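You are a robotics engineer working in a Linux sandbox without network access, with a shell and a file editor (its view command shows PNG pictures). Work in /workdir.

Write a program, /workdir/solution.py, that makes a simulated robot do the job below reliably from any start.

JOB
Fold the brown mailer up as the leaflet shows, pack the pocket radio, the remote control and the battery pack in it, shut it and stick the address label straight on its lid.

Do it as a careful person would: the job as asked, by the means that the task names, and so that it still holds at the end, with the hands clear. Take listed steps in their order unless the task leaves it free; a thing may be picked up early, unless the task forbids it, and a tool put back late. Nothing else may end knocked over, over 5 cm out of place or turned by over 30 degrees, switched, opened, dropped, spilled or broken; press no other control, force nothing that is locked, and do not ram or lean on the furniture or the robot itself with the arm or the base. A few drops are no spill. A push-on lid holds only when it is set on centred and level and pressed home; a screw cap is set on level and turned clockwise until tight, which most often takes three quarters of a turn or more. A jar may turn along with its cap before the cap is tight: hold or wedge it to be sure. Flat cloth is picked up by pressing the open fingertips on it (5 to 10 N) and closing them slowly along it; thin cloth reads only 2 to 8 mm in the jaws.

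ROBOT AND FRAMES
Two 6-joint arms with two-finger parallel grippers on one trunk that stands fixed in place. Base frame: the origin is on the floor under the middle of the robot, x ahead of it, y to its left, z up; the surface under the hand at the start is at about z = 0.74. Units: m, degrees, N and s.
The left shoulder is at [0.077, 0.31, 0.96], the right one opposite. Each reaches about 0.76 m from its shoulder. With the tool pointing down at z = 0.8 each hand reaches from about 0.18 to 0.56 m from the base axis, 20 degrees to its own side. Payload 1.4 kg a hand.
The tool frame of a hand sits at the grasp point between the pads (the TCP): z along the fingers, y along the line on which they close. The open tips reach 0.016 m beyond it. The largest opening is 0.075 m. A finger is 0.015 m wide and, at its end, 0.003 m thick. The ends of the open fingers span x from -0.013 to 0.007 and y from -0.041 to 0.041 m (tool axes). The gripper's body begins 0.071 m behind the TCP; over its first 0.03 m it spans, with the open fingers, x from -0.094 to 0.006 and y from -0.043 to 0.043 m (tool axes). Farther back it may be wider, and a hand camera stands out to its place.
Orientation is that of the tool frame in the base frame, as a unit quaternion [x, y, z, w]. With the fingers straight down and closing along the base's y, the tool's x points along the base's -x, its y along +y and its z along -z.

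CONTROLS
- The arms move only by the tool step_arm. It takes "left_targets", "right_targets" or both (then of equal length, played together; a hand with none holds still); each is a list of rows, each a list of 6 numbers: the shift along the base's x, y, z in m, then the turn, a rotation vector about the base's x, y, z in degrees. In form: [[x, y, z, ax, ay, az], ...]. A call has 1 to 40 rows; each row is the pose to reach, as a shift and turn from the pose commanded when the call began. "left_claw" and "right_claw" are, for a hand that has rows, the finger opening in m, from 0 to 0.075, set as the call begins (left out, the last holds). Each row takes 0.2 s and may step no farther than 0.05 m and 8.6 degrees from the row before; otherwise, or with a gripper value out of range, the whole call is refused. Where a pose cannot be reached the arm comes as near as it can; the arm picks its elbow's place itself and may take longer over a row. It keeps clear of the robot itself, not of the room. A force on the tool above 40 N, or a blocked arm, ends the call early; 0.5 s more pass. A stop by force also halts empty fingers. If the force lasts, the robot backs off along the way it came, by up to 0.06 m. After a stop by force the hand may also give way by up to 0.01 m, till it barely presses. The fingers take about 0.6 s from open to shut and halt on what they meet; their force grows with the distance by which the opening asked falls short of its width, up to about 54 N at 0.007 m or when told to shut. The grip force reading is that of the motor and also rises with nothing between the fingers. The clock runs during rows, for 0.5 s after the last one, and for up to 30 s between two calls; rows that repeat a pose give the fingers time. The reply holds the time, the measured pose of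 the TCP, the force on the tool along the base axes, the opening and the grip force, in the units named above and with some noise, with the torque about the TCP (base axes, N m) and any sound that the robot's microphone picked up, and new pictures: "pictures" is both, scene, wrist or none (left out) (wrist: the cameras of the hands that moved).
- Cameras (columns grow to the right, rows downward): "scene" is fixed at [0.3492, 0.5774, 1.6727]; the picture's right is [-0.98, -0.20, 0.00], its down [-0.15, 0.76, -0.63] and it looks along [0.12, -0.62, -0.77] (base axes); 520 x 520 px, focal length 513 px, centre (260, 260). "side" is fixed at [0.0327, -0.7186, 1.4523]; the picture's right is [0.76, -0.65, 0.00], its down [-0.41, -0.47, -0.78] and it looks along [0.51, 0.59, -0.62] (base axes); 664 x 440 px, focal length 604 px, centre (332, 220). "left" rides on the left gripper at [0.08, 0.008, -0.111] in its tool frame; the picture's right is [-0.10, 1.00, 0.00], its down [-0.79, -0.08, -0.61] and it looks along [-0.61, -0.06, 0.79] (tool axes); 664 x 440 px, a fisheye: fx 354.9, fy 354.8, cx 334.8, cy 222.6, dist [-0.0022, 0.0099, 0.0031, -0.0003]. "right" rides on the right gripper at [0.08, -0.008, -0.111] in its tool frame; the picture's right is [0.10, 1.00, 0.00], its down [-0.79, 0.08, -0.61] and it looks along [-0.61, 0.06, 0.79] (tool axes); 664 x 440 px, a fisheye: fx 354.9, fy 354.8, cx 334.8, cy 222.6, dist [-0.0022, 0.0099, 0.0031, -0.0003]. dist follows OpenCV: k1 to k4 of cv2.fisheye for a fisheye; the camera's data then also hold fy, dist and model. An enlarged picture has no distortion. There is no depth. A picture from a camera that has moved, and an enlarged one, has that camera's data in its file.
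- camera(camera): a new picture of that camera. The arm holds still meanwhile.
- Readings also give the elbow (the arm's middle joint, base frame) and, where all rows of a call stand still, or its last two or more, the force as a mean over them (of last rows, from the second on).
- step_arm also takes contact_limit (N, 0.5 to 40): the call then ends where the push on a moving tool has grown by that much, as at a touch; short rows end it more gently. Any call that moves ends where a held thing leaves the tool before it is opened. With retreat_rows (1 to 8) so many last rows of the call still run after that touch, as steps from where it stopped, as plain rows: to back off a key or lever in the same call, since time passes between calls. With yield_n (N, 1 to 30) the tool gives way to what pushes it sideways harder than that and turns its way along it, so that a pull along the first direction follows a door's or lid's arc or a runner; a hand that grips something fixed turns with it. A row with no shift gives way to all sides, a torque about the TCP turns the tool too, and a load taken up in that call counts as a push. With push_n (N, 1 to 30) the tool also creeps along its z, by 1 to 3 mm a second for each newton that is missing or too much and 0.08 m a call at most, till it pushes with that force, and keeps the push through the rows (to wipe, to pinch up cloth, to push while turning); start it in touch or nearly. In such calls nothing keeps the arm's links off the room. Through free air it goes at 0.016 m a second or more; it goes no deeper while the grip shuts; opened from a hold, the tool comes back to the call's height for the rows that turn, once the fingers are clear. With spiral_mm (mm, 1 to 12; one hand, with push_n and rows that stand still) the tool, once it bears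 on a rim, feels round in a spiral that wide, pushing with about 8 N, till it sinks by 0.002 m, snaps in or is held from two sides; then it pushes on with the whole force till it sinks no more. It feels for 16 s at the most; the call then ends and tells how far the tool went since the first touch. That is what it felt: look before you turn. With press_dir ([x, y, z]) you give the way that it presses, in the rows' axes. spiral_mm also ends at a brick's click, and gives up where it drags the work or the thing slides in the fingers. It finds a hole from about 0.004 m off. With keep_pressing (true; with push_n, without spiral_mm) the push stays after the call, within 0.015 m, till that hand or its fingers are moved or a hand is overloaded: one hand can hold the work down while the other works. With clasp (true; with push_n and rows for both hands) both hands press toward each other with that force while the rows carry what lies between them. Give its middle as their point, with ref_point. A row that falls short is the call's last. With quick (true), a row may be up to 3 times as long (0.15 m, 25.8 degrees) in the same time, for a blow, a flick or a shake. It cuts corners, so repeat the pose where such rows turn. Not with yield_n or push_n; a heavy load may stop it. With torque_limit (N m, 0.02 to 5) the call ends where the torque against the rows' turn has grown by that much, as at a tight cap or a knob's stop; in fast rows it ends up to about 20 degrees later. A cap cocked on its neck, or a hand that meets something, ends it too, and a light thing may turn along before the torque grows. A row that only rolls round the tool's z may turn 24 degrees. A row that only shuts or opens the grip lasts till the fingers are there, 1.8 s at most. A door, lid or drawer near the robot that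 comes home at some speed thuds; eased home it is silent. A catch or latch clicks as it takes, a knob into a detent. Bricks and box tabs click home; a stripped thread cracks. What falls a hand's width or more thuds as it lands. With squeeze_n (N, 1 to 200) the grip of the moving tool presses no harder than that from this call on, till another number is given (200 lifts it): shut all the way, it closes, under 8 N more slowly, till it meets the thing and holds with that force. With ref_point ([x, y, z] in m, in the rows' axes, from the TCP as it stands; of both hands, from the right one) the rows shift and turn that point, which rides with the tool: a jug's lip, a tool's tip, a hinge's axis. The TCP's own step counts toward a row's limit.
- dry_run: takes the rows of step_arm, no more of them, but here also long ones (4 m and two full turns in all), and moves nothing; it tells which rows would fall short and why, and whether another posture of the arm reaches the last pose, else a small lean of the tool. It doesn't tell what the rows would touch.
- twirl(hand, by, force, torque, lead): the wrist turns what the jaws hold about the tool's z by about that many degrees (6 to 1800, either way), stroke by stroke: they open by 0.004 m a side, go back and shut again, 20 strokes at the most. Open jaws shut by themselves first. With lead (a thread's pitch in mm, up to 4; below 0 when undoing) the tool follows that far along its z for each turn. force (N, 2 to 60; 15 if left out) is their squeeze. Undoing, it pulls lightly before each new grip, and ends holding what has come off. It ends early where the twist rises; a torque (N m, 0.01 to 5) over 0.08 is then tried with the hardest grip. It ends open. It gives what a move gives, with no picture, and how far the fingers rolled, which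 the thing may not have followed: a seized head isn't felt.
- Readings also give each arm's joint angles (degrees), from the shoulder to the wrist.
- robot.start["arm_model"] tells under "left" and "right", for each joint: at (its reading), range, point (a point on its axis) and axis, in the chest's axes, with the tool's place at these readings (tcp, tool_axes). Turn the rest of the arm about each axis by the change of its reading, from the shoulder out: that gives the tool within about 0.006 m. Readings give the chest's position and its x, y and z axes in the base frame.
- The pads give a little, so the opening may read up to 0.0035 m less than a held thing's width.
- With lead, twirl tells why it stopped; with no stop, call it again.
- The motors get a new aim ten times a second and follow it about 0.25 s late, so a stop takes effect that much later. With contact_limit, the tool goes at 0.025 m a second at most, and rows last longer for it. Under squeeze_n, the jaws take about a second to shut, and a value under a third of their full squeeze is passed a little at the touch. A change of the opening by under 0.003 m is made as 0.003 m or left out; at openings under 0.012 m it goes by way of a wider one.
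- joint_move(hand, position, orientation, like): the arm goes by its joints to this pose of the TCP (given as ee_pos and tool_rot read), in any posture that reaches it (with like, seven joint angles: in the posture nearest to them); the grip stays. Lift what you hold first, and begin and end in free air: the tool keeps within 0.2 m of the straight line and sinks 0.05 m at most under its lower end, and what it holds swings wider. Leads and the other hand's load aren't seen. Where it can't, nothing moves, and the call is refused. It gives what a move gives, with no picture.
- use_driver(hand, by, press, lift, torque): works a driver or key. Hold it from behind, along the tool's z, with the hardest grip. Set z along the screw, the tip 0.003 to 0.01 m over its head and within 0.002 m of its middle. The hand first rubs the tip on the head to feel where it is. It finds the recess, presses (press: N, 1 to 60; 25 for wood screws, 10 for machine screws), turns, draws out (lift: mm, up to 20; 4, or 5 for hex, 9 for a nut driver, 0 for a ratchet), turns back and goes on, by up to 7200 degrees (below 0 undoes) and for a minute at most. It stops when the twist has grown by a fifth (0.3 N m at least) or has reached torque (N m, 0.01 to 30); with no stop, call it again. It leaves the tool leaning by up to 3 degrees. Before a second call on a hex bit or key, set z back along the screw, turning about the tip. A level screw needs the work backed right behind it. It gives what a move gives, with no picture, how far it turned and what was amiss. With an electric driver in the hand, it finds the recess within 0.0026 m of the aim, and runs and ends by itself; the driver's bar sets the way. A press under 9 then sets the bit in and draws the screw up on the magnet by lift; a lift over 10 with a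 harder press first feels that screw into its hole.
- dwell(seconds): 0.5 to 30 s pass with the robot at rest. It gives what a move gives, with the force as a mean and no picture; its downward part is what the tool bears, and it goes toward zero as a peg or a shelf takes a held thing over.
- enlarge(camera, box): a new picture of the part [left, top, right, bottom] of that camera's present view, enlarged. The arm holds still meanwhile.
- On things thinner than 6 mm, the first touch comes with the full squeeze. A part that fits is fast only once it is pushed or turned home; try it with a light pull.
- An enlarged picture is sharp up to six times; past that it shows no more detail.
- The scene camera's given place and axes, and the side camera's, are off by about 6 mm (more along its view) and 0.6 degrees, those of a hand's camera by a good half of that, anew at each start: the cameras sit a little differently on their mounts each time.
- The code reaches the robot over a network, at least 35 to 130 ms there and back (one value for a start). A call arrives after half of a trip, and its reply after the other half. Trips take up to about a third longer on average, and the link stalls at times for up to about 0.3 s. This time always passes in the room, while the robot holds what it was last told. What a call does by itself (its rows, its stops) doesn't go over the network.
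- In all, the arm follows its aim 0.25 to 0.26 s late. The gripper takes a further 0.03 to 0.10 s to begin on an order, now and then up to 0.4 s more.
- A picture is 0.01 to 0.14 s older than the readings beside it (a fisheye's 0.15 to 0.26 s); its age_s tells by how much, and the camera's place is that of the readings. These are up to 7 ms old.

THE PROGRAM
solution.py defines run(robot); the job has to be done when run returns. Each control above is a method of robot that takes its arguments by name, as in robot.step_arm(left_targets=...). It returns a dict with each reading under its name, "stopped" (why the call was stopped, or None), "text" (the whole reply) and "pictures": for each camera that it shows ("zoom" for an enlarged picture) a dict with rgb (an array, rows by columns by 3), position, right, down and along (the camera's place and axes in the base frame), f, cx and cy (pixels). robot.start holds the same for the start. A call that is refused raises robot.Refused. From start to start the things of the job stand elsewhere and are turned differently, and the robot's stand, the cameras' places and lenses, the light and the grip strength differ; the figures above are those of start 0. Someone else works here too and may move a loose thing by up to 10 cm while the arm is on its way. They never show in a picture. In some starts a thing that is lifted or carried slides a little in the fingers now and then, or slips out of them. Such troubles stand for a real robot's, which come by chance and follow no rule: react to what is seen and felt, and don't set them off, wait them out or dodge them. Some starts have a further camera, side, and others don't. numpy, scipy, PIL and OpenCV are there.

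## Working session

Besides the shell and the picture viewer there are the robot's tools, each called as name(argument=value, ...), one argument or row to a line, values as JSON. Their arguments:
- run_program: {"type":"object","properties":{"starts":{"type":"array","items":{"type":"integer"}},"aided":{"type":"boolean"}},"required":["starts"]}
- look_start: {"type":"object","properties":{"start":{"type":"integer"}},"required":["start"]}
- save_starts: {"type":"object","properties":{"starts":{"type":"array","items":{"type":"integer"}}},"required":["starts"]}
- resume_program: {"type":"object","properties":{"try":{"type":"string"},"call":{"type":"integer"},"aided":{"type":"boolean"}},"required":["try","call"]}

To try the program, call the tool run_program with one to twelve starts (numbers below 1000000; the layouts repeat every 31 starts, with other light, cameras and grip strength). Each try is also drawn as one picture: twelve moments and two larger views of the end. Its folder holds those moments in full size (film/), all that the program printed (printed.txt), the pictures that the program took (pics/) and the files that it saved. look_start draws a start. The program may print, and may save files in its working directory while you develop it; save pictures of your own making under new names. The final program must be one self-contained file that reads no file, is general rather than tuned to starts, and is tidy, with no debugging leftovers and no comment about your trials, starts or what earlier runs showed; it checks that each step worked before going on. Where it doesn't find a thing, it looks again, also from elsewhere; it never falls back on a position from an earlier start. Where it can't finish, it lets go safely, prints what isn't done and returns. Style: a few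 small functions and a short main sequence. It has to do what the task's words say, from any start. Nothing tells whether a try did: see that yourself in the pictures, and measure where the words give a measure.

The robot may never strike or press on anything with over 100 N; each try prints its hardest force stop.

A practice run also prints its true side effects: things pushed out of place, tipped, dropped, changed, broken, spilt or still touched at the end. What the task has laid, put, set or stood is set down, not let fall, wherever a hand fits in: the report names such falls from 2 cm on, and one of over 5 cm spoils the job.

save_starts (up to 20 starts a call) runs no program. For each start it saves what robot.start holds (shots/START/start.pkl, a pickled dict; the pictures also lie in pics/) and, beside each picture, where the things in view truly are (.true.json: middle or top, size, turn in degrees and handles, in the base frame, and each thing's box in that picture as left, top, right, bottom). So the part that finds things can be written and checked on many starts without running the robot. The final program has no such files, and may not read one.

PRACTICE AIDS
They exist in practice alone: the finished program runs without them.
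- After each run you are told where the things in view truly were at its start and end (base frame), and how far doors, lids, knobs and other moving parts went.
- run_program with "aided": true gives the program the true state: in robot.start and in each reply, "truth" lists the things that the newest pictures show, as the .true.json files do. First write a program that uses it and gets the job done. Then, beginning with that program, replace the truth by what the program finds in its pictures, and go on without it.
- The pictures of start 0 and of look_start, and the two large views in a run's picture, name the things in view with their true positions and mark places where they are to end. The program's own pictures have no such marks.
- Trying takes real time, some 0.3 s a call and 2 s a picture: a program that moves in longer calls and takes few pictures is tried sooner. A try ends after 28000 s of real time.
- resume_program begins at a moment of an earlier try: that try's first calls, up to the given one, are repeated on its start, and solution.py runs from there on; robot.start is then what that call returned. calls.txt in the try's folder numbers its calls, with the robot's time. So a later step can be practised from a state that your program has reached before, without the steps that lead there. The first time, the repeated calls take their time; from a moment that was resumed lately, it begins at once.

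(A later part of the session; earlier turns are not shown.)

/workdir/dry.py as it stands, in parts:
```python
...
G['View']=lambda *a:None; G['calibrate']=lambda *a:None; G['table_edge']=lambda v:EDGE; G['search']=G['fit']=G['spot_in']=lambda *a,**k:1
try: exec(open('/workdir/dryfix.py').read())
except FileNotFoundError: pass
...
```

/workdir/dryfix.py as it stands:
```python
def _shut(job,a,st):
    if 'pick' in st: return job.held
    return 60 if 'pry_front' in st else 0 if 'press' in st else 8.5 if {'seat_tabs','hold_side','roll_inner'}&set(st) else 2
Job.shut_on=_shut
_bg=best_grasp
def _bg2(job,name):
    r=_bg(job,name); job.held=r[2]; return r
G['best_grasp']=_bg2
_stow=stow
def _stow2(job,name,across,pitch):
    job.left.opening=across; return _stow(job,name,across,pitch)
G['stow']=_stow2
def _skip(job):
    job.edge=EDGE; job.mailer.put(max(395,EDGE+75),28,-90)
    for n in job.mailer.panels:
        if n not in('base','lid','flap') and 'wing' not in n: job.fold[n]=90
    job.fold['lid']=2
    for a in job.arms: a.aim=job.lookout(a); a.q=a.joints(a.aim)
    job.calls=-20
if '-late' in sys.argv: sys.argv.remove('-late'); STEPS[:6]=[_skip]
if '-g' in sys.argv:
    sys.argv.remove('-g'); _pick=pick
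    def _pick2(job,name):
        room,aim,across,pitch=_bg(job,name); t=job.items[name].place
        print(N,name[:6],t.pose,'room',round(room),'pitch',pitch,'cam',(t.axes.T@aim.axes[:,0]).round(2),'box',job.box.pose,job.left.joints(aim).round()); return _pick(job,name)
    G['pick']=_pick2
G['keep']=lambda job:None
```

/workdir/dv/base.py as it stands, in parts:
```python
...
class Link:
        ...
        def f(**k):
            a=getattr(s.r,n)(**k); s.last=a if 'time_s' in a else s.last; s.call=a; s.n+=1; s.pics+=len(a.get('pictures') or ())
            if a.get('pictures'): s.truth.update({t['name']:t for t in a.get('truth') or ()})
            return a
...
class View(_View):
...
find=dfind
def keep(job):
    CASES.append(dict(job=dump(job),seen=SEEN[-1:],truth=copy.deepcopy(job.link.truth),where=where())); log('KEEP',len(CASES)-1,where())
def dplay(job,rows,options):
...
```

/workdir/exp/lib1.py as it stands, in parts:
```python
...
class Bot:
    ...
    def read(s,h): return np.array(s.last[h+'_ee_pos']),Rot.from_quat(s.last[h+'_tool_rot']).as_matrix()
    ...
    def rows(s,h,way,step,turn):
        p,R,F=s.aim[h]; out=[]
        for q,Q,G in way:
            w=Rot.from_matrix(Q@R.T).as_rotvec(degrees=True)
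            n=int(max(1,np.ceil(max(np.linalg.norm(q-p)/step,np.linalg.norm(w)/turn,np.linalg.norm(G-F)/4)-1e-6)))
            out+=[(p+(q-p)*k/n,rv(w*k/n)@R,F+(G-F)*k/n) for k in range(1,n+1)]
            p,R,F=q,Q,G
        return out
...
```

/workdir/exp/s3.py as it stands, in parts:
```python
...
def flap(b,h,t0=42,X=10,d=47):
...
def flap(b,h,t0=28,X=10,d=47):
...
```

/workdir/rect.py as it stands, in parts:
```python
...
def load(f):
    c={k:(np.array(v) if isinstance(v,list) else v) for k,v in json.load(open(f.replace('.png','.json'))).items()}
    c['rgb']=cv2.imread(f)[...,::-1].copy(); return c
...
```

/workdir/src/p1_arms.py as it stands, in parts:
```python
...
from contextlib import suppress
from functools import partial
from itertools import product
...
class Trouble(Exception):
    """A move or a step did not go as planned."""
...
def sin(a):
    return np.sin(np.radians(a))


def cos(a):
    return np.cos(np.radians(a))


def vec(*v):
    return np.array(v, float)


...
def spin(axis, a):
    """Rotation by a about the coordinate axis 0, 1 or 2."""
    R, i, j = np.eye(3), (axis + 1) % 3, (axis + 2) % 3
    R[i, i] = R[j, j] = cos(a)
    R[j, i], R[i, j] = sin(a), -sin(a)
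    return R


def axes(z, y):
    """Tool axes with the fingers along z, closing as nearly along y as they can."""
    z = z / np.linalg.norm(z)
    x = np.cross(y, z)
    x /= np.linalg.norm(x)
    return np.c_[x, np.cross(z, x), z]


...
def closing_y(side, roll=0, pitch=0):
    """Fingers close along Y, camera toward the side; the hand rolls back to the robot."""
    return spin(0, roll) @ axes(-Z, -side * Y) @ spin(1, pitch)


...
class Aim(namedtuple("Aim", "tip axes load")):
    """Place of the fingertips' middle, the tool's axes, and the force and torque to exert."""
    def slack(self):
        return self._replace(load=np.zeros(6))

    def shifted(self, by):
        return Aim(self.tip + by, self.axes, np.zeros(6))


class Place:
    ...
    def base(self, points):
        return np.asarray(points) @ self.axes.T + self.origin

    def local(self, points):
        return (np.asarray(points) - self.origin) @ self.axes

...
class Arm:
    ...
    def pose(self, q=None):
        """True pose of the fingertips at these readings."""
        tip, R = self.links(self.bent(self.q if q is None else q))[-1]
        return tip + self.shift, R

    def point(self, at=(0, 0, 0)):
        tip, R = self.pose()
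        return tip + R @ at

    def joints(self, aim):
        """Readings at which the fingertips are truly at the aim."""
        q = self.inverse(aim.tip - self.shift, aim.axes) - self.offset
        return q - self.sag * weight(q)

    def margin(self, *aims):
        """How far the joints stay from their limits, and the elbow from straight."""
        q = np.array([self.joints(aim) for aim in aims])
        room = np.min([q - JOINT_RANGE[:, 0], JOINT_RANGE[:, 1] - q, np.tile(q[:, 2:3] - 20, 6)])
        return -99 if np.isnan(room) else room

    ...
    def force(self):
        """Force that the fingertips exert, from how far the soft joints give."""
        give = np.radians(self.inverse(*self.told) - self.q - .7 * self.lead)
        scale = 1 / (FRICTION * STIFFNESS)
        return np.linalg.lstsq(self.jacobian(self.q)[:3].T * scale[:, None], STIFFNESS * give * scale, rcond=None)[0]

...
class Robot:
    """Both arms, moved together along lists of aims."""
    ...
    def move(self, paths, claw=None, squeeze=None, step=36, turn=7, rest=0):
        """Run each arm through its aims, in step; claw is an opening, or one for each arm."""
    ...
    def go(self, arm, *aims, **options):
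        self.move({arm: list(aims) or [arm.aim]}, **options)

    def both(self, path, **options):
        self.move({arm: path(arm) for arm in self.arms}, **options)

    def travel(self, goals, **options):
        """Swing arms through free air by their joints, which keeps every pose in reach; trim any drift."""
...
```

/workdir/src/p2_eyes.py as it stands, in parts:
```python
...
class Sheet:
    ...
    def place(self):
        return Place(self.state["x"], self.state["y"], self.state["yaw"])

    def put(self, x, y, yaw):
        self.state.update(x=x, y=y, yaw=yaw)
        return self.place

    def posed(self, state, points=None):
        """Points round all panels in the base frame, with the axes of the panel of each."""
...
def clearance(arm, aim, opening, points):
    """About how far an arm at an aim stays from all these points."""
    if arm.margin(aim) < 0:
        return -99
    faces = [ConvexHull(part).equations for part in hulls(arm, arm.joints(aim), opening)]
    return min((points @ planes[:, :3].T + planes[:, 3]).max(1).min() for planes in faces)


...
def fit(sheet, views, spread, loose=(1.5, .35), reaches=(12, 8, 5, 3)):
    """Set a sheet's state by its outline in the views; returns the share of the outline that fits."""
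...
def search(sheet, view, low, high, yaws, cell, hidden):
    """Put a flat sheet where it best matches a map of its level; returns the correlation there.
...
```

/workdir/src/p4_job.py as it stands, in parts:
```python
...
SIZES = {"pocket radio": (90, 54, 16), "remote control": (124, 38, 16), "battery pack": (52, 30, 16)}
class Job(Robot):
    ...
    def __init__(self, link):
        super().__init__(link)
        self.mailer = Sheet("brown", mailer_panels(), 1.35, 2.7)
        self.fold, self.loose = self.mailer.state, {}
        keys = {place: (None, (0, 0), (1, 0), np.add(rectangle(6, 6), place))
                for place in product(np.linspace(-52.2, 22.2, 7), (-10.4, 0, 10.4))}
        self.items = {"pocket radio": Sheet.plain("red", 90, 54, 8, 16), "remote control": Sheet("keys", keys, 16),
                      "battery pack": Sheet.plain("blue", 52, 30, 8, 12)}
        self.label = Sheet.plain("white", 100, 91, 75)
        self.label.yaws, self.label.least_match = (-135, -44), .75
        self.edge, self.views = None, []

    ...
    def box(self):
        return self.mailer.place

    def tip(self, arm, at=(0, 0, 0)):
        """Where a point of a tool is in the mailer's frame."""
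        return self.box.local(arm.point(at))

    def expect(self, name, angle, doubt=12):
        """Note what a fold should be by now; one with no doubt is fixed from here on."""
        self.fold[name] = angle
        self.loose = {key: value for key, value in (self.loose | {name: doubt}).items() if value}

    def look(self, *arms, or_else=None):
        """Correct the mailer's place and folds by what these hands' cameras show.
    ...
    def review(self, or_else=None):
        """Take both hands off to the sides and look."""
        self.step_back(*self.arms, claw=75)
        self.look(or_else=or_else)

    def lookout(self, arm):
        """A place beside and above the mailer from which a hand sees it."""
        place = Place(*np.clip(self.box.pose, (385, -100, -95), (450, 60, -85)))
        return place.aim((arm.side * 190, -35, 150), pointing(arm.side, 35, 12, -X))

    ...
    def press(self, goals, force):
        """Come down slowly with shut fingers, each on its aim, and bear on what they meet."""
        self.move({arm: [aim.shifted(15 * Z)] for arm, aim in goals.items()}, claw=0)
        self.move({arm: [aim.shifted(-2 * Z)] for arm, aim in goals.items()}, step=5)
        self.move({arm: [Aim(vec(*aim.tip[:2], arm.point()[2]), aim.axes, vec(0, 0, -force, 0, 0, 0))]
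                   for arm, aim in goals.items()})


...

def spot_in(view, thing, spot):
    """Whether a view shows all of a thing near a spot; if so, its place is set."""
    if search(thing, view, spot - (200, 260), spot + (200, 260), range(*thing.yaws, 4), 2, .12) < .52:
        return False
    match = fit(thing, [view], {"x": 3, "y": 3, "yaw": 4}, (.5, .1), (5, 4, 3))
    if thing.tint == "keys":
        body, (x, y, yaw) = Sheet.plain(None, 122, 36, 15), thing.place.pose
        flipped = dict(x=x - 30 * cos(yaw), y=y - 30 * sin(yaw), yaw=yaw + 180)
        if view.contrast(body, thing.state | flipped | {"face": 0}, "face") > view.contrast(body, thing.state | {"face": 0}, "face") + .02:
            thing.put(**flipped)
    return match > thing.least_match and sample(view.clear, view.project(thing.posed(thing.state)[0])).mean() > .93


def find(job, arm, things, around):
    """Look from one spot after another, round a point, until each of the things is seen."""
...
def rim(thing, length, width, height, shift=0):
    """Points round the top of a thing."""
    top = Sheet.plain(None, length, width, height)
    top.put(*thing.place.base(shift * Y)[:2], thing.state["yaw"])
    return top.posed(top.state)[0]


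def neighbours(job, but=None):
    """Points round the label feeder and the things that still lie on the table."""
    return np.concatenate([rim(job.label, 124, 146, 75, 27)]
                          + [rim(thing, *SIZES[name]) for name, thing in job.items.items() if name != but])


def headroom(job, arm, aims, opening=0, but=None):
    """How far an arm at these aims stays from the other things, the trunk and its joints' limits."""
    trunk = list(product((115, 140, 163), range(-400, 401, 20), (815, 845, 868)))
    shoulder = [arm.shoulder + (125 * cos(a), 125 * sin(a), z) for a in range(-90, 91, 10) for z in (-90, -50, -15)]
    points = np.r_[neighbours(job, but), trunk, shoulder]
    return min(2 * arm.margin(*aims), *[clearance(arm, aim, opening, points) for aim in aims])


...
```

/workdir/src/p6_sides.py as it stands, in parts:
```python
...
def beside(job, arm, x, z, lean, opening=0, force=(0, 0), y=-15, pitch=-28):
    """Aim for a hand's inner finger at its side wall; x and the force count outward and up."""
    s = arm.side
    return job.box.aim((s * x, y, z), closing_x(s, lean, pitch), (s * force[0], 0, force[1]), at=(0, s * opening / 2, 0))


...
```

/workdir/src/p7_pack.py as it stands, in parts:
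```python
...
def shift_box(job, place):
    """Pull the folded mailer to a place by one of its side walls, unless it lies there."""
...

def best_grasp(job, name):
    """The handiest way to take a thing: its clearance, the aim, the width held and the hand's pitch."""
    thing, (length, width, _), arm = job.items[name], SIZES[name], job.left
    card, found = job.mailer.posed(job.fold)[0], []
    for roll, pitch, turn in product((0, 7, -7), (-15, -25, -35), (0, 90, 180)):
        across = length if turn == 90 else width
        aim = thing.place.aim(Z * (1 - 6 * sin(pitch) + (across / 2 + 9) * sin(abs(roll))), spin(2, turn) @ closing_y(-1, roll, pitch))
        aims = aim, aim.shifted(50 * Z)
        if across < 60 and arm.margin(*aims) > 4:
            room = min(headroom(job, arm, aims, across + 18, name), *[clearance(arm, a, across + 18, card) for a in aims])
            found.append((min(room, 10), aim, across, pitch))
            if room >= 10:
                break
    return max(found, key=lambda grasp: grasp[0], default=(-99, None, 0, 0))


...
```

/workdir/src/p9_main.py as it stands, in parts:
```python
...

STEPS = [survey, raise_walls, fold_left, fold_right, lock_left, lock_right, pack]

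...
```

```bash
cd /workdir; python3 - <<'E'
s=open('src/p7_pack.py').read()
a=s.index("def best_grasp")
s=s[:a]+'''def grasp_aim(thing, across, turn, roll, pitch):
    """Aim for the open fingers on either side of a thing, the lower one just over the table."""
    height = 1 - 6 * sin(pitch) + (across / 2 + 9) * sin(abs(roll))
    return thing.place.aim(height * Z, spin(2, turn) @ closing_y(-1, roll, pitch))


def best_grasp(job, name):
    """The handiest way to take a thing: the room that it leaves, and its width, turn, roll and pitch."""
    (length, width, _), arm = SIZES[name], job.left
    card, found = job.mailer.posed(job.fold)[0], [(-99, None)]
    for roll, pitch, turn in product((0, 7, -7), (-15, -25, -35), (0, 90, 180)):
        grasp = length if turn == 90 else width, turn, roll, pitch
        aims = [grasp_aim(job.items[name], *grasp).shifted(up * Z) for up in (0, 50)]
        if grasp[0] < 60 and arm.margin(*aims) > 4 and found[-1][0] < 10:
            opening = grasp[0] + 18
            found.append((min(10, headroom(job, arm, aims, opening, name), *[clearance(arm, a, opening, card) for a in aims]), grasp))
    return max(found, key=lambda option: option[0])


def packing_place(job):
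    """Where the mailer leaves room to pick the things up, turned so that the wrist clears its lid."""
    now, others = job.box.pose, neighbours(job)

    def merit(pose):
        job.mailer.put(*pose)
        gap = np.linalg.norm(job.mailer.posed(job.fold)[0][:, None] - others, axis=2).min()
        rooms = [best_grasp(job, name)[0] for name in job.items]
        room = headroom(job, job.right, [beside(job, job.right, 95, 35, 0, y=-5, pitch=-45)], 35)
        return min(gap - 8, room, 10) + rooms[0] + min(rooms) + 4 * (pose is now) - abs(pose[1] + 25) / 50

    places = [vec(max(395, job.edge + 110), y, -64) for y in range(25, -130, -25)]
    best = max(places + [now] * (abs(now - places[0]) < (15, 160, 6)).all().item(), key=merit)
    job.mailer.put(*now)
    return best


def pick(job, name):
    """Take a thing off the table; returns the width held and the hand's pitch."""
    arm, thing = job.left, job.items[name]
    room, grasp = best_grasp(job, name)
    if room < 0:
        raise Trouble(f"there is no way to take the {name}")
    across, before = grasp[0], thing.place.pose
    for above in [grasp_aim(thing, *grasp).shifted(up * Z) for up in (140, 50)]:
        if arm.margin(above) > 2:
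            job.travel({arm: above}, claw=across + 18, rest=1)
    if not seen_near(View(job, arm), thing, before[:2], before[2] + np.arange(-12, 13, 4)) or np.abs(thing.place.pose - before).max() > 12:
        thing.put(*before)
        raise Trouble(f"the {name} is not where it was")
    aim = grasp_aim(thing, *grasp)
    job.go(arm, aim.shifted(22 * Z))
    job.go(arm, aim, step=5)
    job.go(arm, claw=0, squeeze=40, rest=3)
    if not across - 6 < arm.opening < across + 3:
        raise Trouble(f"the fingers missed the {name}")
    return across, grasp[3]


def over_pile(job, pitch, *point):
    return job.box.aim(point, closing_y(-1, 8, pitch))


def stow(job, name, level, across, pitch):
    """Carry a thing low round the lid's wing and set it on the pile; after trouble, put it back."""
    arm, aim, trail = job.left, partial(over_pile, job, pitch), [job.left.aim]

    def carry(*aims):
        for goal in aims:
            job.travel({arm: goal}, claw=across - 8)
            trail.append(goal)
            if arm.opening < across - 6:
                job.items[name].put(*arm.point()[:2], -90)
                raise Trouble(f"the {name} slipped from the fingers")

    try:
        carry(arm.aim.shifted(25 * Z))
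        y, turn = job.tip(arm)[1], arm.joints(aim(-232, -3, 45)) - arm.q
        if y > 20 or abs(turn[5]) > 70:
            carry(Aim(job.box.base((-290, np.clip(y, 130, 220), 36)), arm.pose(arm.q + turn / 4)[1], np.zeros(6)),
                  aim(-290, 130, 36), aim(-260, 40, 40))
        carry(aim(-232, -3, 45))
        job.look(job.right)
        carry(aim(-185, -5, 100), aim(-100, -5, 100), aim(-15, -5, 100), aim(0, 3, 80))
        low = max(level + 3 - 6 * sin(pitch) + across / 2 * sin(8), 87 - 76 * cos(pitch))
        job.go(arm, aim(0, 6, low + 15), step=12)
        job.go(arm, aim(0, 6, low), step=5, rest=1)
    except Trouble:
        for goal in trail[::-1] * (arm.opening > across - 6).item():
            job.travel({arm: goal}, step=15)
        raise
    job.go(arm, claw=across + 6, rest=3)
    job.go(arm, aim(0, 4, 75), aim(-10, -10, 115), step=15)


def lies_inside(job, name, level):
    """Whether a look into the mailer from above shows a thing on top of the pile."""
    arm, thing, outside = job.left, deepcopy(job.items[name]), over_pile(job, -15, -170, -35, 135)
    if job.tip(arm)[0] < -100:
        job.travel({arm: outside})
    job.go(arm, over_pile(job, -15, -10, -10, 115), claw=65, rest=1)
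    view, thing.height = View(job, arm), thing.height + level
    job.go(arm, outside)
    return seen_near(view, thing, job.box.pose[:2], range(-180, 0, 4)) and (abs(job.box.local(thing.place.origin)) < (70, 35, 1)).all()


def pack(job):
    """Pile the things up in the mailer, the widest first."""
    for name, thing in list(job.items.items()):
        level = 3 + sum(size[2] for packed, size in SIZES.items() if packed not in job.items)
        if name != job.last_taken or not lies_inside(job, name, level):
            shift_box(job, packing_place(job))
            find(job, job.left, {name: thing}, thing.place.pose[:2])
            grip, job.last_taken = pick(job, name), name
            stow(job, name, level, *grip)
            if not lies_inside(job, name, level):
                raise Trouble(f"the {name} is not in the mailer")
        del job.items[name]
        job.review()
'''
s=s.replace("(arm.opening > across - 6).item()","(arm.opening > across - 6)")
open('src/p7_pack.py','w').write(s)
s=open('src/p4_job.py').read()
a=s.index("def spot_in"); b=s.index("    if thing.tint ==")
s=s[:a]+'''def seen_near(view, thing, spot, yaws, reach=(130, 130)):
    """Whether a view shows a thing near a spot; if so, its place is set."""
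    if search(thing, view, spot - reach, spot + reach, yaws, 2, .12) < .5:
        return False
    thing.match = fit(thing, [view], {"x": 3, "y": 3, "yaw": 4}, (.5, .1), (5, 4, 3))
    return True


def spot_in(view, thing, spot):
    """Whether a view shows all of a thing clearly; the remote's keys fit both ways round, so its body decides."""
    if not seen_near(view, thing, spot, range(*thing.yaws, 4), (200, 260)):
        return False
'''+s[b:]
s=s.replace("    return match > thing.least_match","    return thing.match > thing.least_match")
s=s.replace("self.edge, self.views = None, []","self.edge, self.views, self.last_taken = None, [], None")
open('src/p4_job.py','w').write(s)
s=open('src/p1_arms.py').read()
s=s.replace("from functools import partial","from copy import deepcopy\nfrom functools import partial")
open('src/p1_arms.py','w').write(s)
s=open('src/p9_main.py').read()
s=s.replace("lock_right, pack]","lock_right, pack, shut, stick_label]")
open('src/p9_main.py','w').write(s)
E
cat > src/p8_lid.py <<'E'


# ---------------------------------------------------------------- the lid

LID, WINGS = vec(0, 54, 69.5), ("left wing", "right wing")


def lid_axes(angle):
    """Directions along the lid or its flap, away from the hinge, and out of its outer face."""
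    return vec(0, -sin(angle), cos(angle)), vec(0, cos(angle), sin(angle))


def fold_wings(job):
    """Pinch both wings, turn them in, and lower the lid by them until the side walls keep them folded."""
    lid, start = job.fold["lid"] - 1, {arm: job.fold[arm.name + " wing"] for arm in job.arms}

    def aim(arm, lid, wing, effort=0, back=0, out=0):
        along, outer = lid_axes(lid)
        span = arm.side * X * cos(wing) - outer * sin(wing)
        z, x = -along * cos(28) - span * sin(28), span * cos(28) - along * sin(28)
        torque = np.radians(.085 * lid * X - .094 * wing * arm.side * along)
        return job.box.aim(LID + arm.side * (87.3 + out) * X + 71 * along + 44 * span - back * z, axes(z, np.cross(z, x)),
                           -1.5 * effort * Z, effort * torque)

    job.travel({arm: aim(arm, lid, start[arm], back=60, out=40) for arm in job.arms}, claw=40)
    job.both(lambda arm: [aim(arm, lid, start[arm], back=45), aim(arm, lid, start[arm])], step=15)
    job.both(lambda arm: [arm.aim], claw=0, squeeze=200, rest=3)
    if min(arm.opening for arm in job.arms) < 1:
        raise Trouble("the fingers missed a wing")
    job.both(lambda arm: [aim(arm, lid, wing, 1) for wing in np.linspace(start[arm], 96, 9)], rest=1)
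    job.both(lambda arm: [aim(arm, angle, 96, 1) for angle in np.linspace(lid, 49, 10)], step=8, rest=12)
    job.both(lambda arm: [aim(arm, angle, wing) for angle, wing in np.linspace((49, 96), (29, 90), 5)], step=8, rest=1)
    job.both(lambda arm: [arm.aim], claw=24, rest=2)
    job.both(lambda arm: [aim(arm, 29, 90, back=40), aim(arm, 29, 90, back=50, out=70)], step=15)
    for name in WINGS:
        job.expect(name, 84, 6)
    job.expect("lid", 28, 6)
    job.review(or_else=dict.fromkeys(WINGS, 50) | {"lid": 16})
    if min(job.fold[name] for name in WINGS) < 70:
        raise Trouble("a wing sprang out of the mailer")
    for name in WINGS:
        job.expect(name, 86, 0)


def press_lid(job, start, stages, x, pitch):
    """Push the lid down with the shut right fingers, through stages of its angle and the force on it."""
    def aim(angle, push=0, gap=0):
        along, outer = lid_axes(angle)
        return job.box.aim(LID + x * X + 88 * along + (4 + gap) * outer, closing_y(1, 6, pitch), -push * outer)

    job.travel({job.right: aim(start, gap=25).shifted(30 * Z)}, claw=0)
    job.go(job.right, aim(start, gap=15), *[aim(*stage) for stage in stages], step=8, rest=10)
    job.go(job.right, *[aim(angle) for angle in np.linspace(stages[-1][0], 60, 4)], aim(58, gap=25), step=12)


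class Backstop:
    """The left fingers behind the back wall, which take up what the right ones push."""

    def __init__(self, job):
        self.job = job
        job.travel({job.left: self.aim(90, 130, x=-120)}, claw=0)
        job.go(job.left, self.aim(88, 110), self.aim(80, 85), self.aim(72, 50), step=25)
        job.go(job.left, self.aim(), step=5)

    def aim(self, y=58, z=50, push=0, x=0):
        return self.job.box.aim((x, y, z), closing_y(-1, -14, -42), -push * Y)

    def push(self, *aims, step=5, rest=1, **options):
        job = self.job
        pushes = [max(0, aim.load[:3] @ job.box.axes @ Y - .7) for aim in aims]
        job.move({job.right: list(aims), job.left: [self.aim(push=push) for push in pushes]}, step=step, rest=rest, **options)

    def leave(self):
        self.job.go(self.job.left, self.aim(75), self.aim(88, 100, x=-50), self.aim(60, 140, x=-200), step=25)


def on_flap(job, lid, flap, radius, tool, gap, push=0, drag=0, x=-4, at=(0, 0, 0)):
    """Aim for a point of the right fingers on the outer face of the tuck flap."""
    along, outer = lid_axes(lid + flap)
    return job.box.aim(LID + x * X + 105 * lid_axes(lid)[0] + radius * along + gap * outer, tool, drag * along - push * outer, at=at)


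def start_flap(job, stop):
    """Bear on the flap with the lid down, so that its crease begins to give."""
    def aim(lid, flap, push=0, gap=3):
        return on_flap(job, lid, flap, 50, closing_y(1, 14, -25), gap, push)

    stop.push(aim(job.fold["lid"], job.fold["flap"], gap=30), step=20)
    stop.push(*[aim(*stage) for stage in ((57, 0), (70, 2, 1), (80, 4, 2), (88, 8, 3), (88, 20, 4), (88, 32, 5), (87, 46, 6))],
              step=8, rest=8)
    stop.push(aim(88, 22), aim(70, 22), aim(60, 20, gap=15), job.box.aim((-4, -125, 150), closing_y(1, 15, -25)), step=12)


def crease_flap(job, stop):
    """Push the flap's end in under the lid with the back of the fingers."""
    def aim(y, z, push=0):
        return job.box.aim((-4, y, z), closing_y(1, 20, -22), (0, push, -push / 10))

    stop.push(aim(-125, 150), aim(-125, 98), aim(-108, 98), step=15)
    stop.push(aim(-100, 94, 5), aim(-88, 86, 6), aim(-72, 80, 5.5), aim(-56, 78, 5), aim(-42, 78, 4.5), aim(-34, 78, 4.5), rest=8)
    stop.push(aim(-50, 80, 2), aim(-75, 95), aim(-105, 125), step=12)


def tuck_flap(job, stop):
    """With one finger on the flap and the other over the lid, steer the flap's end inside the front wall."""
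    def aim(lid, flap, push=0, drag=0, gap=1.4):
        return on_flap(job, lid, flap, 34, closing_y(1, 28, -35), gap, push, drag, 12, (5, 20, 0))

    stop.push(aim(41, 50, gap=26), aim(41, 58, gap=7), step=12, claw={job.right: 40})
    stop.push(aim(41, 63), aim(41, 75, 2), aim(41, 90, 3.5, -1), aim(43, 105, 4.5), aim(45, 120, 5))
    stop.push(aim(55, 120, 5, 1.5), aim(66, 114, 4.5, 2), aim(74, 108, 4.5, 2))
    stop.push(aim(72, 106, gap=6), aim(66, 100, gap=10).shifted(25 * Z), aim(60, 100, gap=10).shifted(50 * Z), step=12)


def shut(job):
    """Fold the wings in, crease and tuck the flap, and press the lid home."""
    if job.fold["lid"] < 85:
        shift_box(job, (max(425, job.edge + 75), 0, -90))
    if min(job.fold[name] for name in WINGS) < 70:
        fold_wings(job)
    if job.fold["lid"] < 45:
        press_lid(job, job.fold["lid"], [(angle, (angle - 28) / 20) for angle in np.linspace(job.fold["lid"], 87, 8)], 8, -35)
        job.expect("lid", 57, 8)
        job.look(job.left)
    stop = Backstop(job)
    if job.fold["flap"] < 16:
        start_flap(job, stop)
    crease_flap(job, stop)
    job.expect("lid", 41, 10)
    job.expect("flap", 63, 15)
    tuck_flap(job, stop)
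    stop.leave()
    press_lid(job, 60, [(70, 1), (80, 2), (90, 3), (90, 10)], 0, -25)
    job.expect("lid", 91, 2)
    job.expect("flap", 89, 0)
    job.review(or_else={"lid": 55, "flap": 60})
    if job.fold["lid"] < 85:
        raise Trouble("the lid does not stay shut")
    job.expect("lid", 91, 0)


# ---------------------------------------------------------------- the label

def label_aim(job, pitch, tilt=0, up=0, back=0):
    """Aim for the right fingers at the label's free corner, tilted about a line across the label."""
    turn = spin(1, -tilt)
    return job.label.place.aim(turn @ (22, -33 - back, 6.5) + (20, 0, 75 + up), turn @ closing_y(-1, 72, pitch))


def peel_label(job):
    """Pinch the corner that stands off the feeder and peel the label off from that end; returns the hand's pitch."""
    arm, stages = job.right, ((10, 0), (20, 2), (25, 10), (25, 20), (25, 35), (15, 55), (0, 80))
    find(job, arm, {"address label": job.label}, job.label.place.pose[:2])

    def merit(pitch):
        aims = [label_aim(job, pitch, *stage) for stage in ((0, 0, 22), (0, 40, 22), (25, 10), (0, 80))]
        return min(15, headroom(job, arm, aims, 26, "feeder")) - abs(pitch - 20) / 5

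    pitch = max(range(0, 51, 10), key=merit)
    job.travel({arm: job.label.place.aim((-20, -60, 185), closing_y(-1, 40, pitch))}, claw=26)
    keep(job)
    job.travel({arm: label_aim(job, pitch, 0, 34, 22)})
    job.go(arm, label_aim(job, pitch, 0, 0, 22), step=15)
    keep(job)
    job.go(arm, label_aim(job, pitch), step=8)
    job.go(arm, claw=0, squeeze=200, rest=4)
    for stage in stages:
        job.go(arm, label_aim(job, pitch, *stage), step=4, turn=4, rest=2)
        if np.linalg.norm(arm.force()) > 9:
            job.go(arm, label_aim(job, pitch), step=6)
            raise Trouble("the label would not peel off")
    keep(job)
    return pitch


def stick_label(job):
    """Lay the label on the lid, press it on with the left hand, let it go and smooth it."""
    shift_box(job, (450, 0, -90))
    pitch = peel_label(job)
    job.look(job.left)

    def held(z, y=-32, x=62, roll=60):
        return job.box.aim((x, y, z), closing_y(-1, roll, pitch))

    def dab(x, y):
        return job.box.aim((x, y, 71), closing_y(-1, -5, -35))

    job.travel({job.right: held(170)}, rest=4)
    job.go(job.right, held(79), step=5, rest=2)
    keep(job, job.left)
    job.travel({job.left: dab(30, 15).shifted(50 * Z)}, claw=0)
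    job.press({job.left: dab(30, 15)}, 10)
    job.go(job.right, claw=8, rest=5)
    job.go(job.right, held(79, -64), step=4)
    job.go(job.right, held(110, -65, 75, 45), held(150, -40, 150, 25))
    job.go(job.left, job.left.aim.slack(), job.left.aim.shifted(30 * Z), step=10)
    job.review()
    keep(job, job.left)
E
python3 - <<'E'
s=open('/workdir/dv/base.py').read()
s=s.replace("def keep(job):\n","def keep(job,arm=None):\n    job.link.truth={}; View(job,arm or job.right)\n")
open('/workdir/dv/base.py','w').write(s)
s=open('/workdir/src/p4_job.py').read()
s=s.replace('''    return np.concatenate([rim(job.label, 124, 146, 75, 27)]
                          + [rim(thing, *SIZES[name]) for name, thing in job.items.items() if name != but])''','''    rims = {name: rim(thing, *SIZES[name]) for name, thing in job.items.items()} | {"feeder": rim(job.label, 124, 146, 75, 27)}
    return np.concatenate([np.zeros((1, 3))] + [points for name, points in rims.items() if name != but])''')
open('/workdir/src/p4_job.py','w').write(s)
s=open('/workdir/dryfix.py').read()
s=s.replace("job.held=r[2]","job.held=r[1][0] if r[1] else 0").replace("def _stow2(job,name,across,pitch):\n    job.left.opening=across; return _stow(job,name,across,pitch)","def _stow2(job,name,level,across,pitch):\n    return _stow(job,name,level,across,pitch)")
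s=s.replace("G['keep']=lambda job:None","G['keep']=lambda *a:None; G['seen_near']=lambda v,t,spot,*a:t.put(*spot,t.state['yaw']) and True")
s=s.replace("    if 'pick' in st: return job.held","    if 'pick' in st: return job.held\n    if 'peel_label' in st: return 0")
s+='''
_play=Robot.play
def _play2(job,rows,options):
    st=[f.name for f in traceback.extract_stack()]
    if 'carry' in st: options={}
    if 'fold_wings' in st and min(a.opening for a in job.arms)<3 and rows.keys()==set(job.arms):
        R=job.box.axes.T@rows[job.right][-1].axes; al=-R[:,2]*cos(28)-R[:,0]*sin(28); sp=R[:,0]*cos(28)-R[:,2]*sin(28)
        job.fold['lid']=np.degrees(np.arctan2(-al[1],al[2])); job.fold['left wing']=job.fold['right wing']=np.degrees(np.arccos(sp[0])); rows={a:p[-1:] for a,p in rows.items()}
    _play(job,rows,options)
Robot.play=_play2
def _skip2(job):
    _skip(job); job.items={}; job.mailer.put(max(395,EDGE+110),-25,-64)
    for a in job.arms: a.aim=job.lookout(a); a.q=a.joints(a.aim)
if '-later' in sys.argv: sys.argv.remove('-later'); STEPS[:7]=[_skip2]
'''
open('/workdir/dryfix.py','w').write(s)
E
sed -i "s/'-late')\]/'-late','-later')]/" dr; ./dr -late 2>&1 | cut -c1-200
```

```text
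calls 74 rows 471
calls 74 rows 481
hold_side:202<shift_box:11<shut:118 lhand:flap n31 6:1 12:1 | lfing:flap n1 20:4
fold_wings:30<shut:120 LR n31 0:11 2:11
fold_wings:32<shut:120 LR n31 0:36 2:36
fold_wings:33<shut:120 LR n31 0:36 2:36
fold_wings:34<shut:120 LR n31 0:27 2:27
press_lid:52<shut:122 rhand:flap n31 0:1 2:1
press_lid:53<shut:122 rhand:flap n31 0:0 2:0
shut TROUBLE the left arm can't reach [515. n30 0:0 2:0 | TROUBLE the left arm can't reach [517. n1 17:0
stow:101<pack:130 lhand:lid n9 4:7 2:8 | larm:flap n2 17:7 20:8
stow:102<pack:130 lhand:lid n8 4:7 2:8 | larm:flap n2 17:6 20:7
stow:107<pack:130 lhand:lid n4 4:7 12:8 | larm:flap n2 17:6 20:7
stow:108<pack:130 lhand:lid n1 4:8 | larm:flap n2 20:7 17:7
pick:62<pack:129 l margin n1 14:2
```

```bash
cd /workdir && wc -l src/*.py dv/*.py && cat src/p8_lid.py && cat src/p9_main.py
```

```text
  313 src/p1_arms.py
  294 src/p2_eyes.py
   94 src/p3_survey.py
  169 src/p4_job.py
  243 src/p5_walls.py
  258 src/p6_sides.py
  134 src/p7_pack.py
  198 src/p8_lid.py
   41 src/p9_main.py
    1 dv/all.py
   98 dv/base.py
   15 dv/cal.py
    5 dv/w.py
 1863 total


# ---------------------------------------------------------------- the lid

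LID, WINGS = vec(0, 54, 69.5), ("left wing", "right wing")


def lid_axes(angle):
    """Directions along the lid or its flap, away from the hinge, and out of its outer face."""
    return vec(0, -sin(angle), cos(angle)), vec(0, cos(angle), sin(angle))


def fold_wings(job):
    """Pinch both wings, turn them in, and lower the lid by them until the side walls keep them folded."""
    lid, start = job.fold["lid"] - 1, {arm: job.fold[arm.name + " wing"] for arm in job.arms}

    def aim(arm, lid, wing, effort=0, back=0, out=0):
        along, outer = lid_axes(lid)
        span = arm.side * X * cos(wing) - outer * sin(wing)
        z, x = -along * cos(28) - span * sin(28), span * cos(28) - along * sin(28)
        torque = np.radians(.085 * lid * X - .094 * wing * arm.side * along)
        return job.box.aim(LID + arm.side * (87.3 + out) * X + 71 * along + 44 * span - back * z, axes(z, np.cross(z, x)),
                           -1.5 * effort * Z, effort * torque)

    job.travel({arm: aim(arm, lid, start[arm], back=60, out=40) for arm in job.arms}, claw=40)
    job.both(lambda arm: [aim(arm, lid, start[arm], back=45), aim(arm, lid, start[arm])], step=15)
    job.both(lambda arm: [arm.aim], claw=0, squeeze=200, rest=3)
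    if min(arm.opening for arm in job.arms) < 1:
        raise Trouble("the fingers missed a wing")
    job.both(lambda arm: [aim(arm, lid, wing, 1) for wing in np.linspace(start[arm], 96, 9)], rest=1)
    job.both(lambda arm: [aim(arm, angle, 96, 1) for angle in np.linspace(lid, 49, 10)], step=8, rest=12)
    job.both(lambda arm: [aim(arm, angle, wing) for angle, wing in np.linspace((49, 96), (29, 90), 5)], step=8, rest=1)
    job.both(lambda arm: [arm.aim], claw=24, rest=2)
    job.both(lambda arm: [aim(arm, 29, 90, back=40), aim(arm, 29, 90, back=50, out=70)], step=15)
    for name in WINGS:
        job.expect(name, 84, 6)
    job.expect("lid", 28, 6)
    job.review(or_else=dict.fromkeys(WINGS, 50) | {"lid": 16})
    if min(job.fold[name] for name in WINGS) < 70:
        raise Trouble("a wing sprang out of the mailer")
    for name in WINGS:
        job.expect(name, 86, 0)


def press_lid(job, start, stages, x, pitch):
    """Push the lid down with the shut right fingers, through stages of its angle and the force on it."""
    def aim(angle, push=0, gap=0):
        along, outer = lid_axes(angle)
        return job.box.aim(LID + x * X + 88 * along + (4 + gap) * outer, closing_y(1, 6, pitch), -push * outer)

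    job.travel({job.right: aim(start, gap=25).shifted(30 * Z)}, claw=0)
    job.go(job.right, aim(start, gap=15), *[aim(*stage) for stage in stages], step=8, rest=10)
    job.go(job.right, *[aim(angle) for angle in np.linspace(stages[-1][0], 60, 4)], aim(58, gap=25), step=12)


class Backstop:
    """The left fingers behind the back wall, which take up what the right ones push."""

    def __init__(self, job):
        self.job = job
        job.travel({job.left: self.aim(90, 130, x=-120)}, claw=0)
        job.go(job.left, self.aim(88, 110), self.aim(80, 85), self.aim(72, 50), step=25)
        job.go(job.left, self.aim(), step=5)

    def aim(self, y=58, z=50, push=0, x=0):
        return self.job.box.aim((x, y, z), closing_y(-1, -14, -42), -push * Y)

    def push(self, *aims, step=5, rest=1, **options):
        job = self.job
        pushes = [max(0, aim.load[:3] @ job.box.axes @ Y - .7) for aim in aims]
        job.move({job.right: list(aims), job.left: [self.aim(push=push) for push in pushes]}, step=step, rest=rest, **options)

    def leave(self):
        self.job.go(self.job.left, self.aim(75), self.aim(88, 100, x=-50), self.aim(60, 140, x=-200), step=25)


def on_flap(job, lid, flap, radius, tool, gap, push=0, drag=0, x=-4, at=(0, 0, 0)):
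    """Aim for a point of the right fingers on the outer face of the tuck flap."""
    along, outer = lid_axes(lid + flap)
    return job.box.aim(LID + x * X + 105 * lid_axes(lid)[0] + radius * along + gap * outer, tool, drag * along - push * outer, at=at)


def start_flap(job, stop):
    """Bear on the flap with the lid down, so that its crease begins to give."""
    def aim(lid, flap, push=0, gap=3):
        return on_flap(job, lid, flap, 50, closing_y(1, 14, -25), gap, push)

    stop.push(aim(job.fold["lid"], job.fold["flap"], gap=30), step=20)
    stop.push(*[aim(*stage) for stage in ((57, 0), (70, 2, 1), (80, 4, 2), (88, 8, 3), (88, 20, 4), (88, 32, 5), (87, 46, 6))],
              step=8, rest=8)
    stop.push(aim(88, 22), aim(70, 22), aim(60, 20, gap=15), job.box.aim((-4, -125, 150), closing_y(1, 15, -25)), step=12)


def crease_flap(job, stop):
    """Push the flap's end in under the lid with the back of the fingers."""
    def aim(y, z, push=0):
        return job.box.aim((-4, y, z), closing_y(1, 20, -22), (0, push, -push / 10))

    stop.push(aim(-125, 150), aim(-125, 98), aim(-108, 98), step=15)
    stop.push(aim(-100, 94, 5), aim(-88, 86, 6), aim(-72, 80, 5.5), aim(-56, 78, 5), aim(-42, 78, 4.5), aim(-34, 78, 4.5), rest=8)
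    stop.push(aim(-50, 80, 2), aim(-75, 95), aim(-105, 125), step=12)


def tuck_flap(job, stop):
    """With one finger on the flap and the other over the lid, steer the flap's end inside the front wall."""
    def aim(lid, flap, push=0, drag=0, gap=1.4):
        return on_flap(job, lid, flap, 34, closing_y(1, 28, -35), gap, push, drag, 12, (5, 20, 0))

    stop.push(aim(41, 50, gap=26), aim(41, 58, gap=7), step=12, claw={job.right: 40})
    stop.push(aim(41, 63), aim(41, 75, 2), aim(41, 90, 3.5, -1), aim(43, 105, 4.5), aim(45, 120, 5))
    stop.push(aim(55, 120, 5, 1.5), aim(66, 114, 4.5, 2), aim(74, 108, 4.5, 2))
    stop.push(aim(72, 106, gap=6), aim(66, 100, gap=10).shifted(25 * Z), aim(60, 100, gap=10).shifted(50 * Z), step=12)


def shut(job):
    """Fold the wings in, crease and tuck the flap, and press the lid home."""
    if job.fold["lid"] < 85:
        shift_box(job, (max(425, job.edge + 75), 0, -90))
    if min(job.fold[name] for name in WINGS) < 70:
        fold_wings(job)
    if job.fold["lid"] < 45:
        press_lid(job, job.fold["lid"], [(angle, (angle - 28) / 20) for angle in np.linspace(job.fold["lid"], 87, 8)], 8, -35)
        job.expect("lid", 57, 8)
        job.look(job.left)
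    stop = Backstop(job)
    if job.fold["flap"] < 16:
        start_flap(job, stop)
    crease_flap(job, stop)
    job.expect("lid", 41, 10)
    job.expect("flap", 63, 15)
    tuck_flap(job, stop)
    stop.leave()
    press_lid(job, 60, [(70, 1), (80, 2), (90, 3), (90, 10)], 0, -25)
    job.expect("lid", 91, 2)
    job.expect("flap", 89, 0)
    job.review(or_else={"lid": 55, "flap": 60})
    if job.fold["lid"] < 85:
        raise Trouble("the lid does not stay shut")
    job.expect("lid", 91, 0)


# ---------------------------------------------------------------- the label

def label_aim(job, pitch, tilt=0, up=0, back=0):
    """Aim for the right fingers at the label's free corner, tilted about a line across the label."""
    turn = spin(1, -tilt)
    return job.label.place.aim(turn @ (22, -33 - back, 6.5) + (20, 0, 75 + up), turn @ closing_y(-1, 72, pitch))


def peel_label(job):
    """Pinch the corner that stands off the feeder and peel the label off from that end; returns the hand's pitch."""
    arm, stages = job.right, ((10, 0), (20, 2), (25, 10), (25, 20), (25, 35), (15, 55), (0, 80))
    find(job, arm, {"address label": job.label}, job.label.place.pose[:2])

    def merit(pitch):
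        aims = [label_aim(job, pitch, *stage) for stage in ((0, 0, 22), (0, 40, 22), (25, 10), (0, 80))]
        return min(15, headroom(job, arm, aims, 26, "feeder")) - abs(pitch - 20) / 5

    pitch = max(range(0, 51, 10), key=merit)
    job.travel({arm: job.label.place.aim((-20, -60, 185), closing_y(-1, 40, pitch))}, claw=26)
    keep(job)
    job.travel({arm: label_aim(job, pitch, 0, 34, 22)})
    job.go(arm, label_aim(job, pitch, 0, 0, 22), step=15)
    keep(job)
    job.go(arm, label_aim(job, pitch), step=8)
    job.go(arm, claw=0, squeeze=200, rest=4)
    for stage in stages:
        job.go(arm, label_aim(job, pitch, *stage), step=4, turn=4, rest=2)
        if np.linalg.norm(arm.force()) > 9:
            job.go(arm, label_aim(job, pitch), step=6)
            raise Trouble("the label would not peel off")
    keep(job)
    return pitch


def stick_label(job):
    """Lay the label on the lid, press it on with the left hand, let it go and smooth it."""
    shift_box(job, (450, 0, -90))
    pitch = peel_label(job)
    job.look(job.left)

    def held(z, y=-32, x=62, roll=60):
        return job.box.aim((x, y, z), closing_y(-1, roll, pitch))

    def dab(x, y):
        return job.box.aim((x, y, 71), closing_y(-1, -5, -35))

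    job.travel({job.right: held(170)}, rest=4)
    job.go(job.right, held(79), step=5, rest=2)
    keep(job, job.left)
    job.travel({job.left: dab(30, 15).shifted(50 * Z)}, claw=0)
    job.press({job.left: dab(30, 15)}, 10)
    job.go(job.right, claw=8, rest=5)
    job.go(job.right, held(79, -64), step=4)
    job.go(job.right, held(110, -65, 75, 45), held(150, -40, 150, 25))
    job.go(job.left, job.left.aim.slack(), job.left.aim.shifted(30 * Z), step=10)
    job.review()
    keep(job, job.left)


# ---------------------------------------------------------------- the main sequence

def withdraw(job):
    """Open both hands a little and draw them back and up, clear of the mailer."""
    for arm in job.arms:
        for back, up in (0, 0), (25, 10), (20, 0), (0, 45), (0, 45), (0, 45):
            with suppress(Trouble):
                if arm.aim.tip[2] < TABLE + 145:
                    job.go(arm, arm.aim.shifted(up * Z - back * arm.aim.axes[:, 2]),
                           claw=None if back or up else arm.opening + 20, step=15, rest=1)


def attempt(job, step):
    """Do a step; after trouble let go, look afresh and go on with what is left of it."""
    for tries_left in 3, 2, 1, 0:
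        try:
            if tries_left < 3 and job.edge:
                job.loose = {name: 25 for name in job.loose}
                job.review()
            return step(job)
        except Trouble as trouble:
            print(f"{step.__name__}: {trouble}")
            withdraw(job)
            if not tries_left:
                raise


STEPS = [survey, raise_walls, fold_left, fold_right, lock_left, lock_right, pack, shut, stick_label]


def run(robot):
    job = Job(robot)
    for done, step in enumerate(STEPS):
        try:
            attempt(job, step)
        except Trouble:
            print("not done:", ", ".join(step.__name__ for step in STEPS[done:]))
            return
    print("the mailer is folded, packed, shut and labelled")
```

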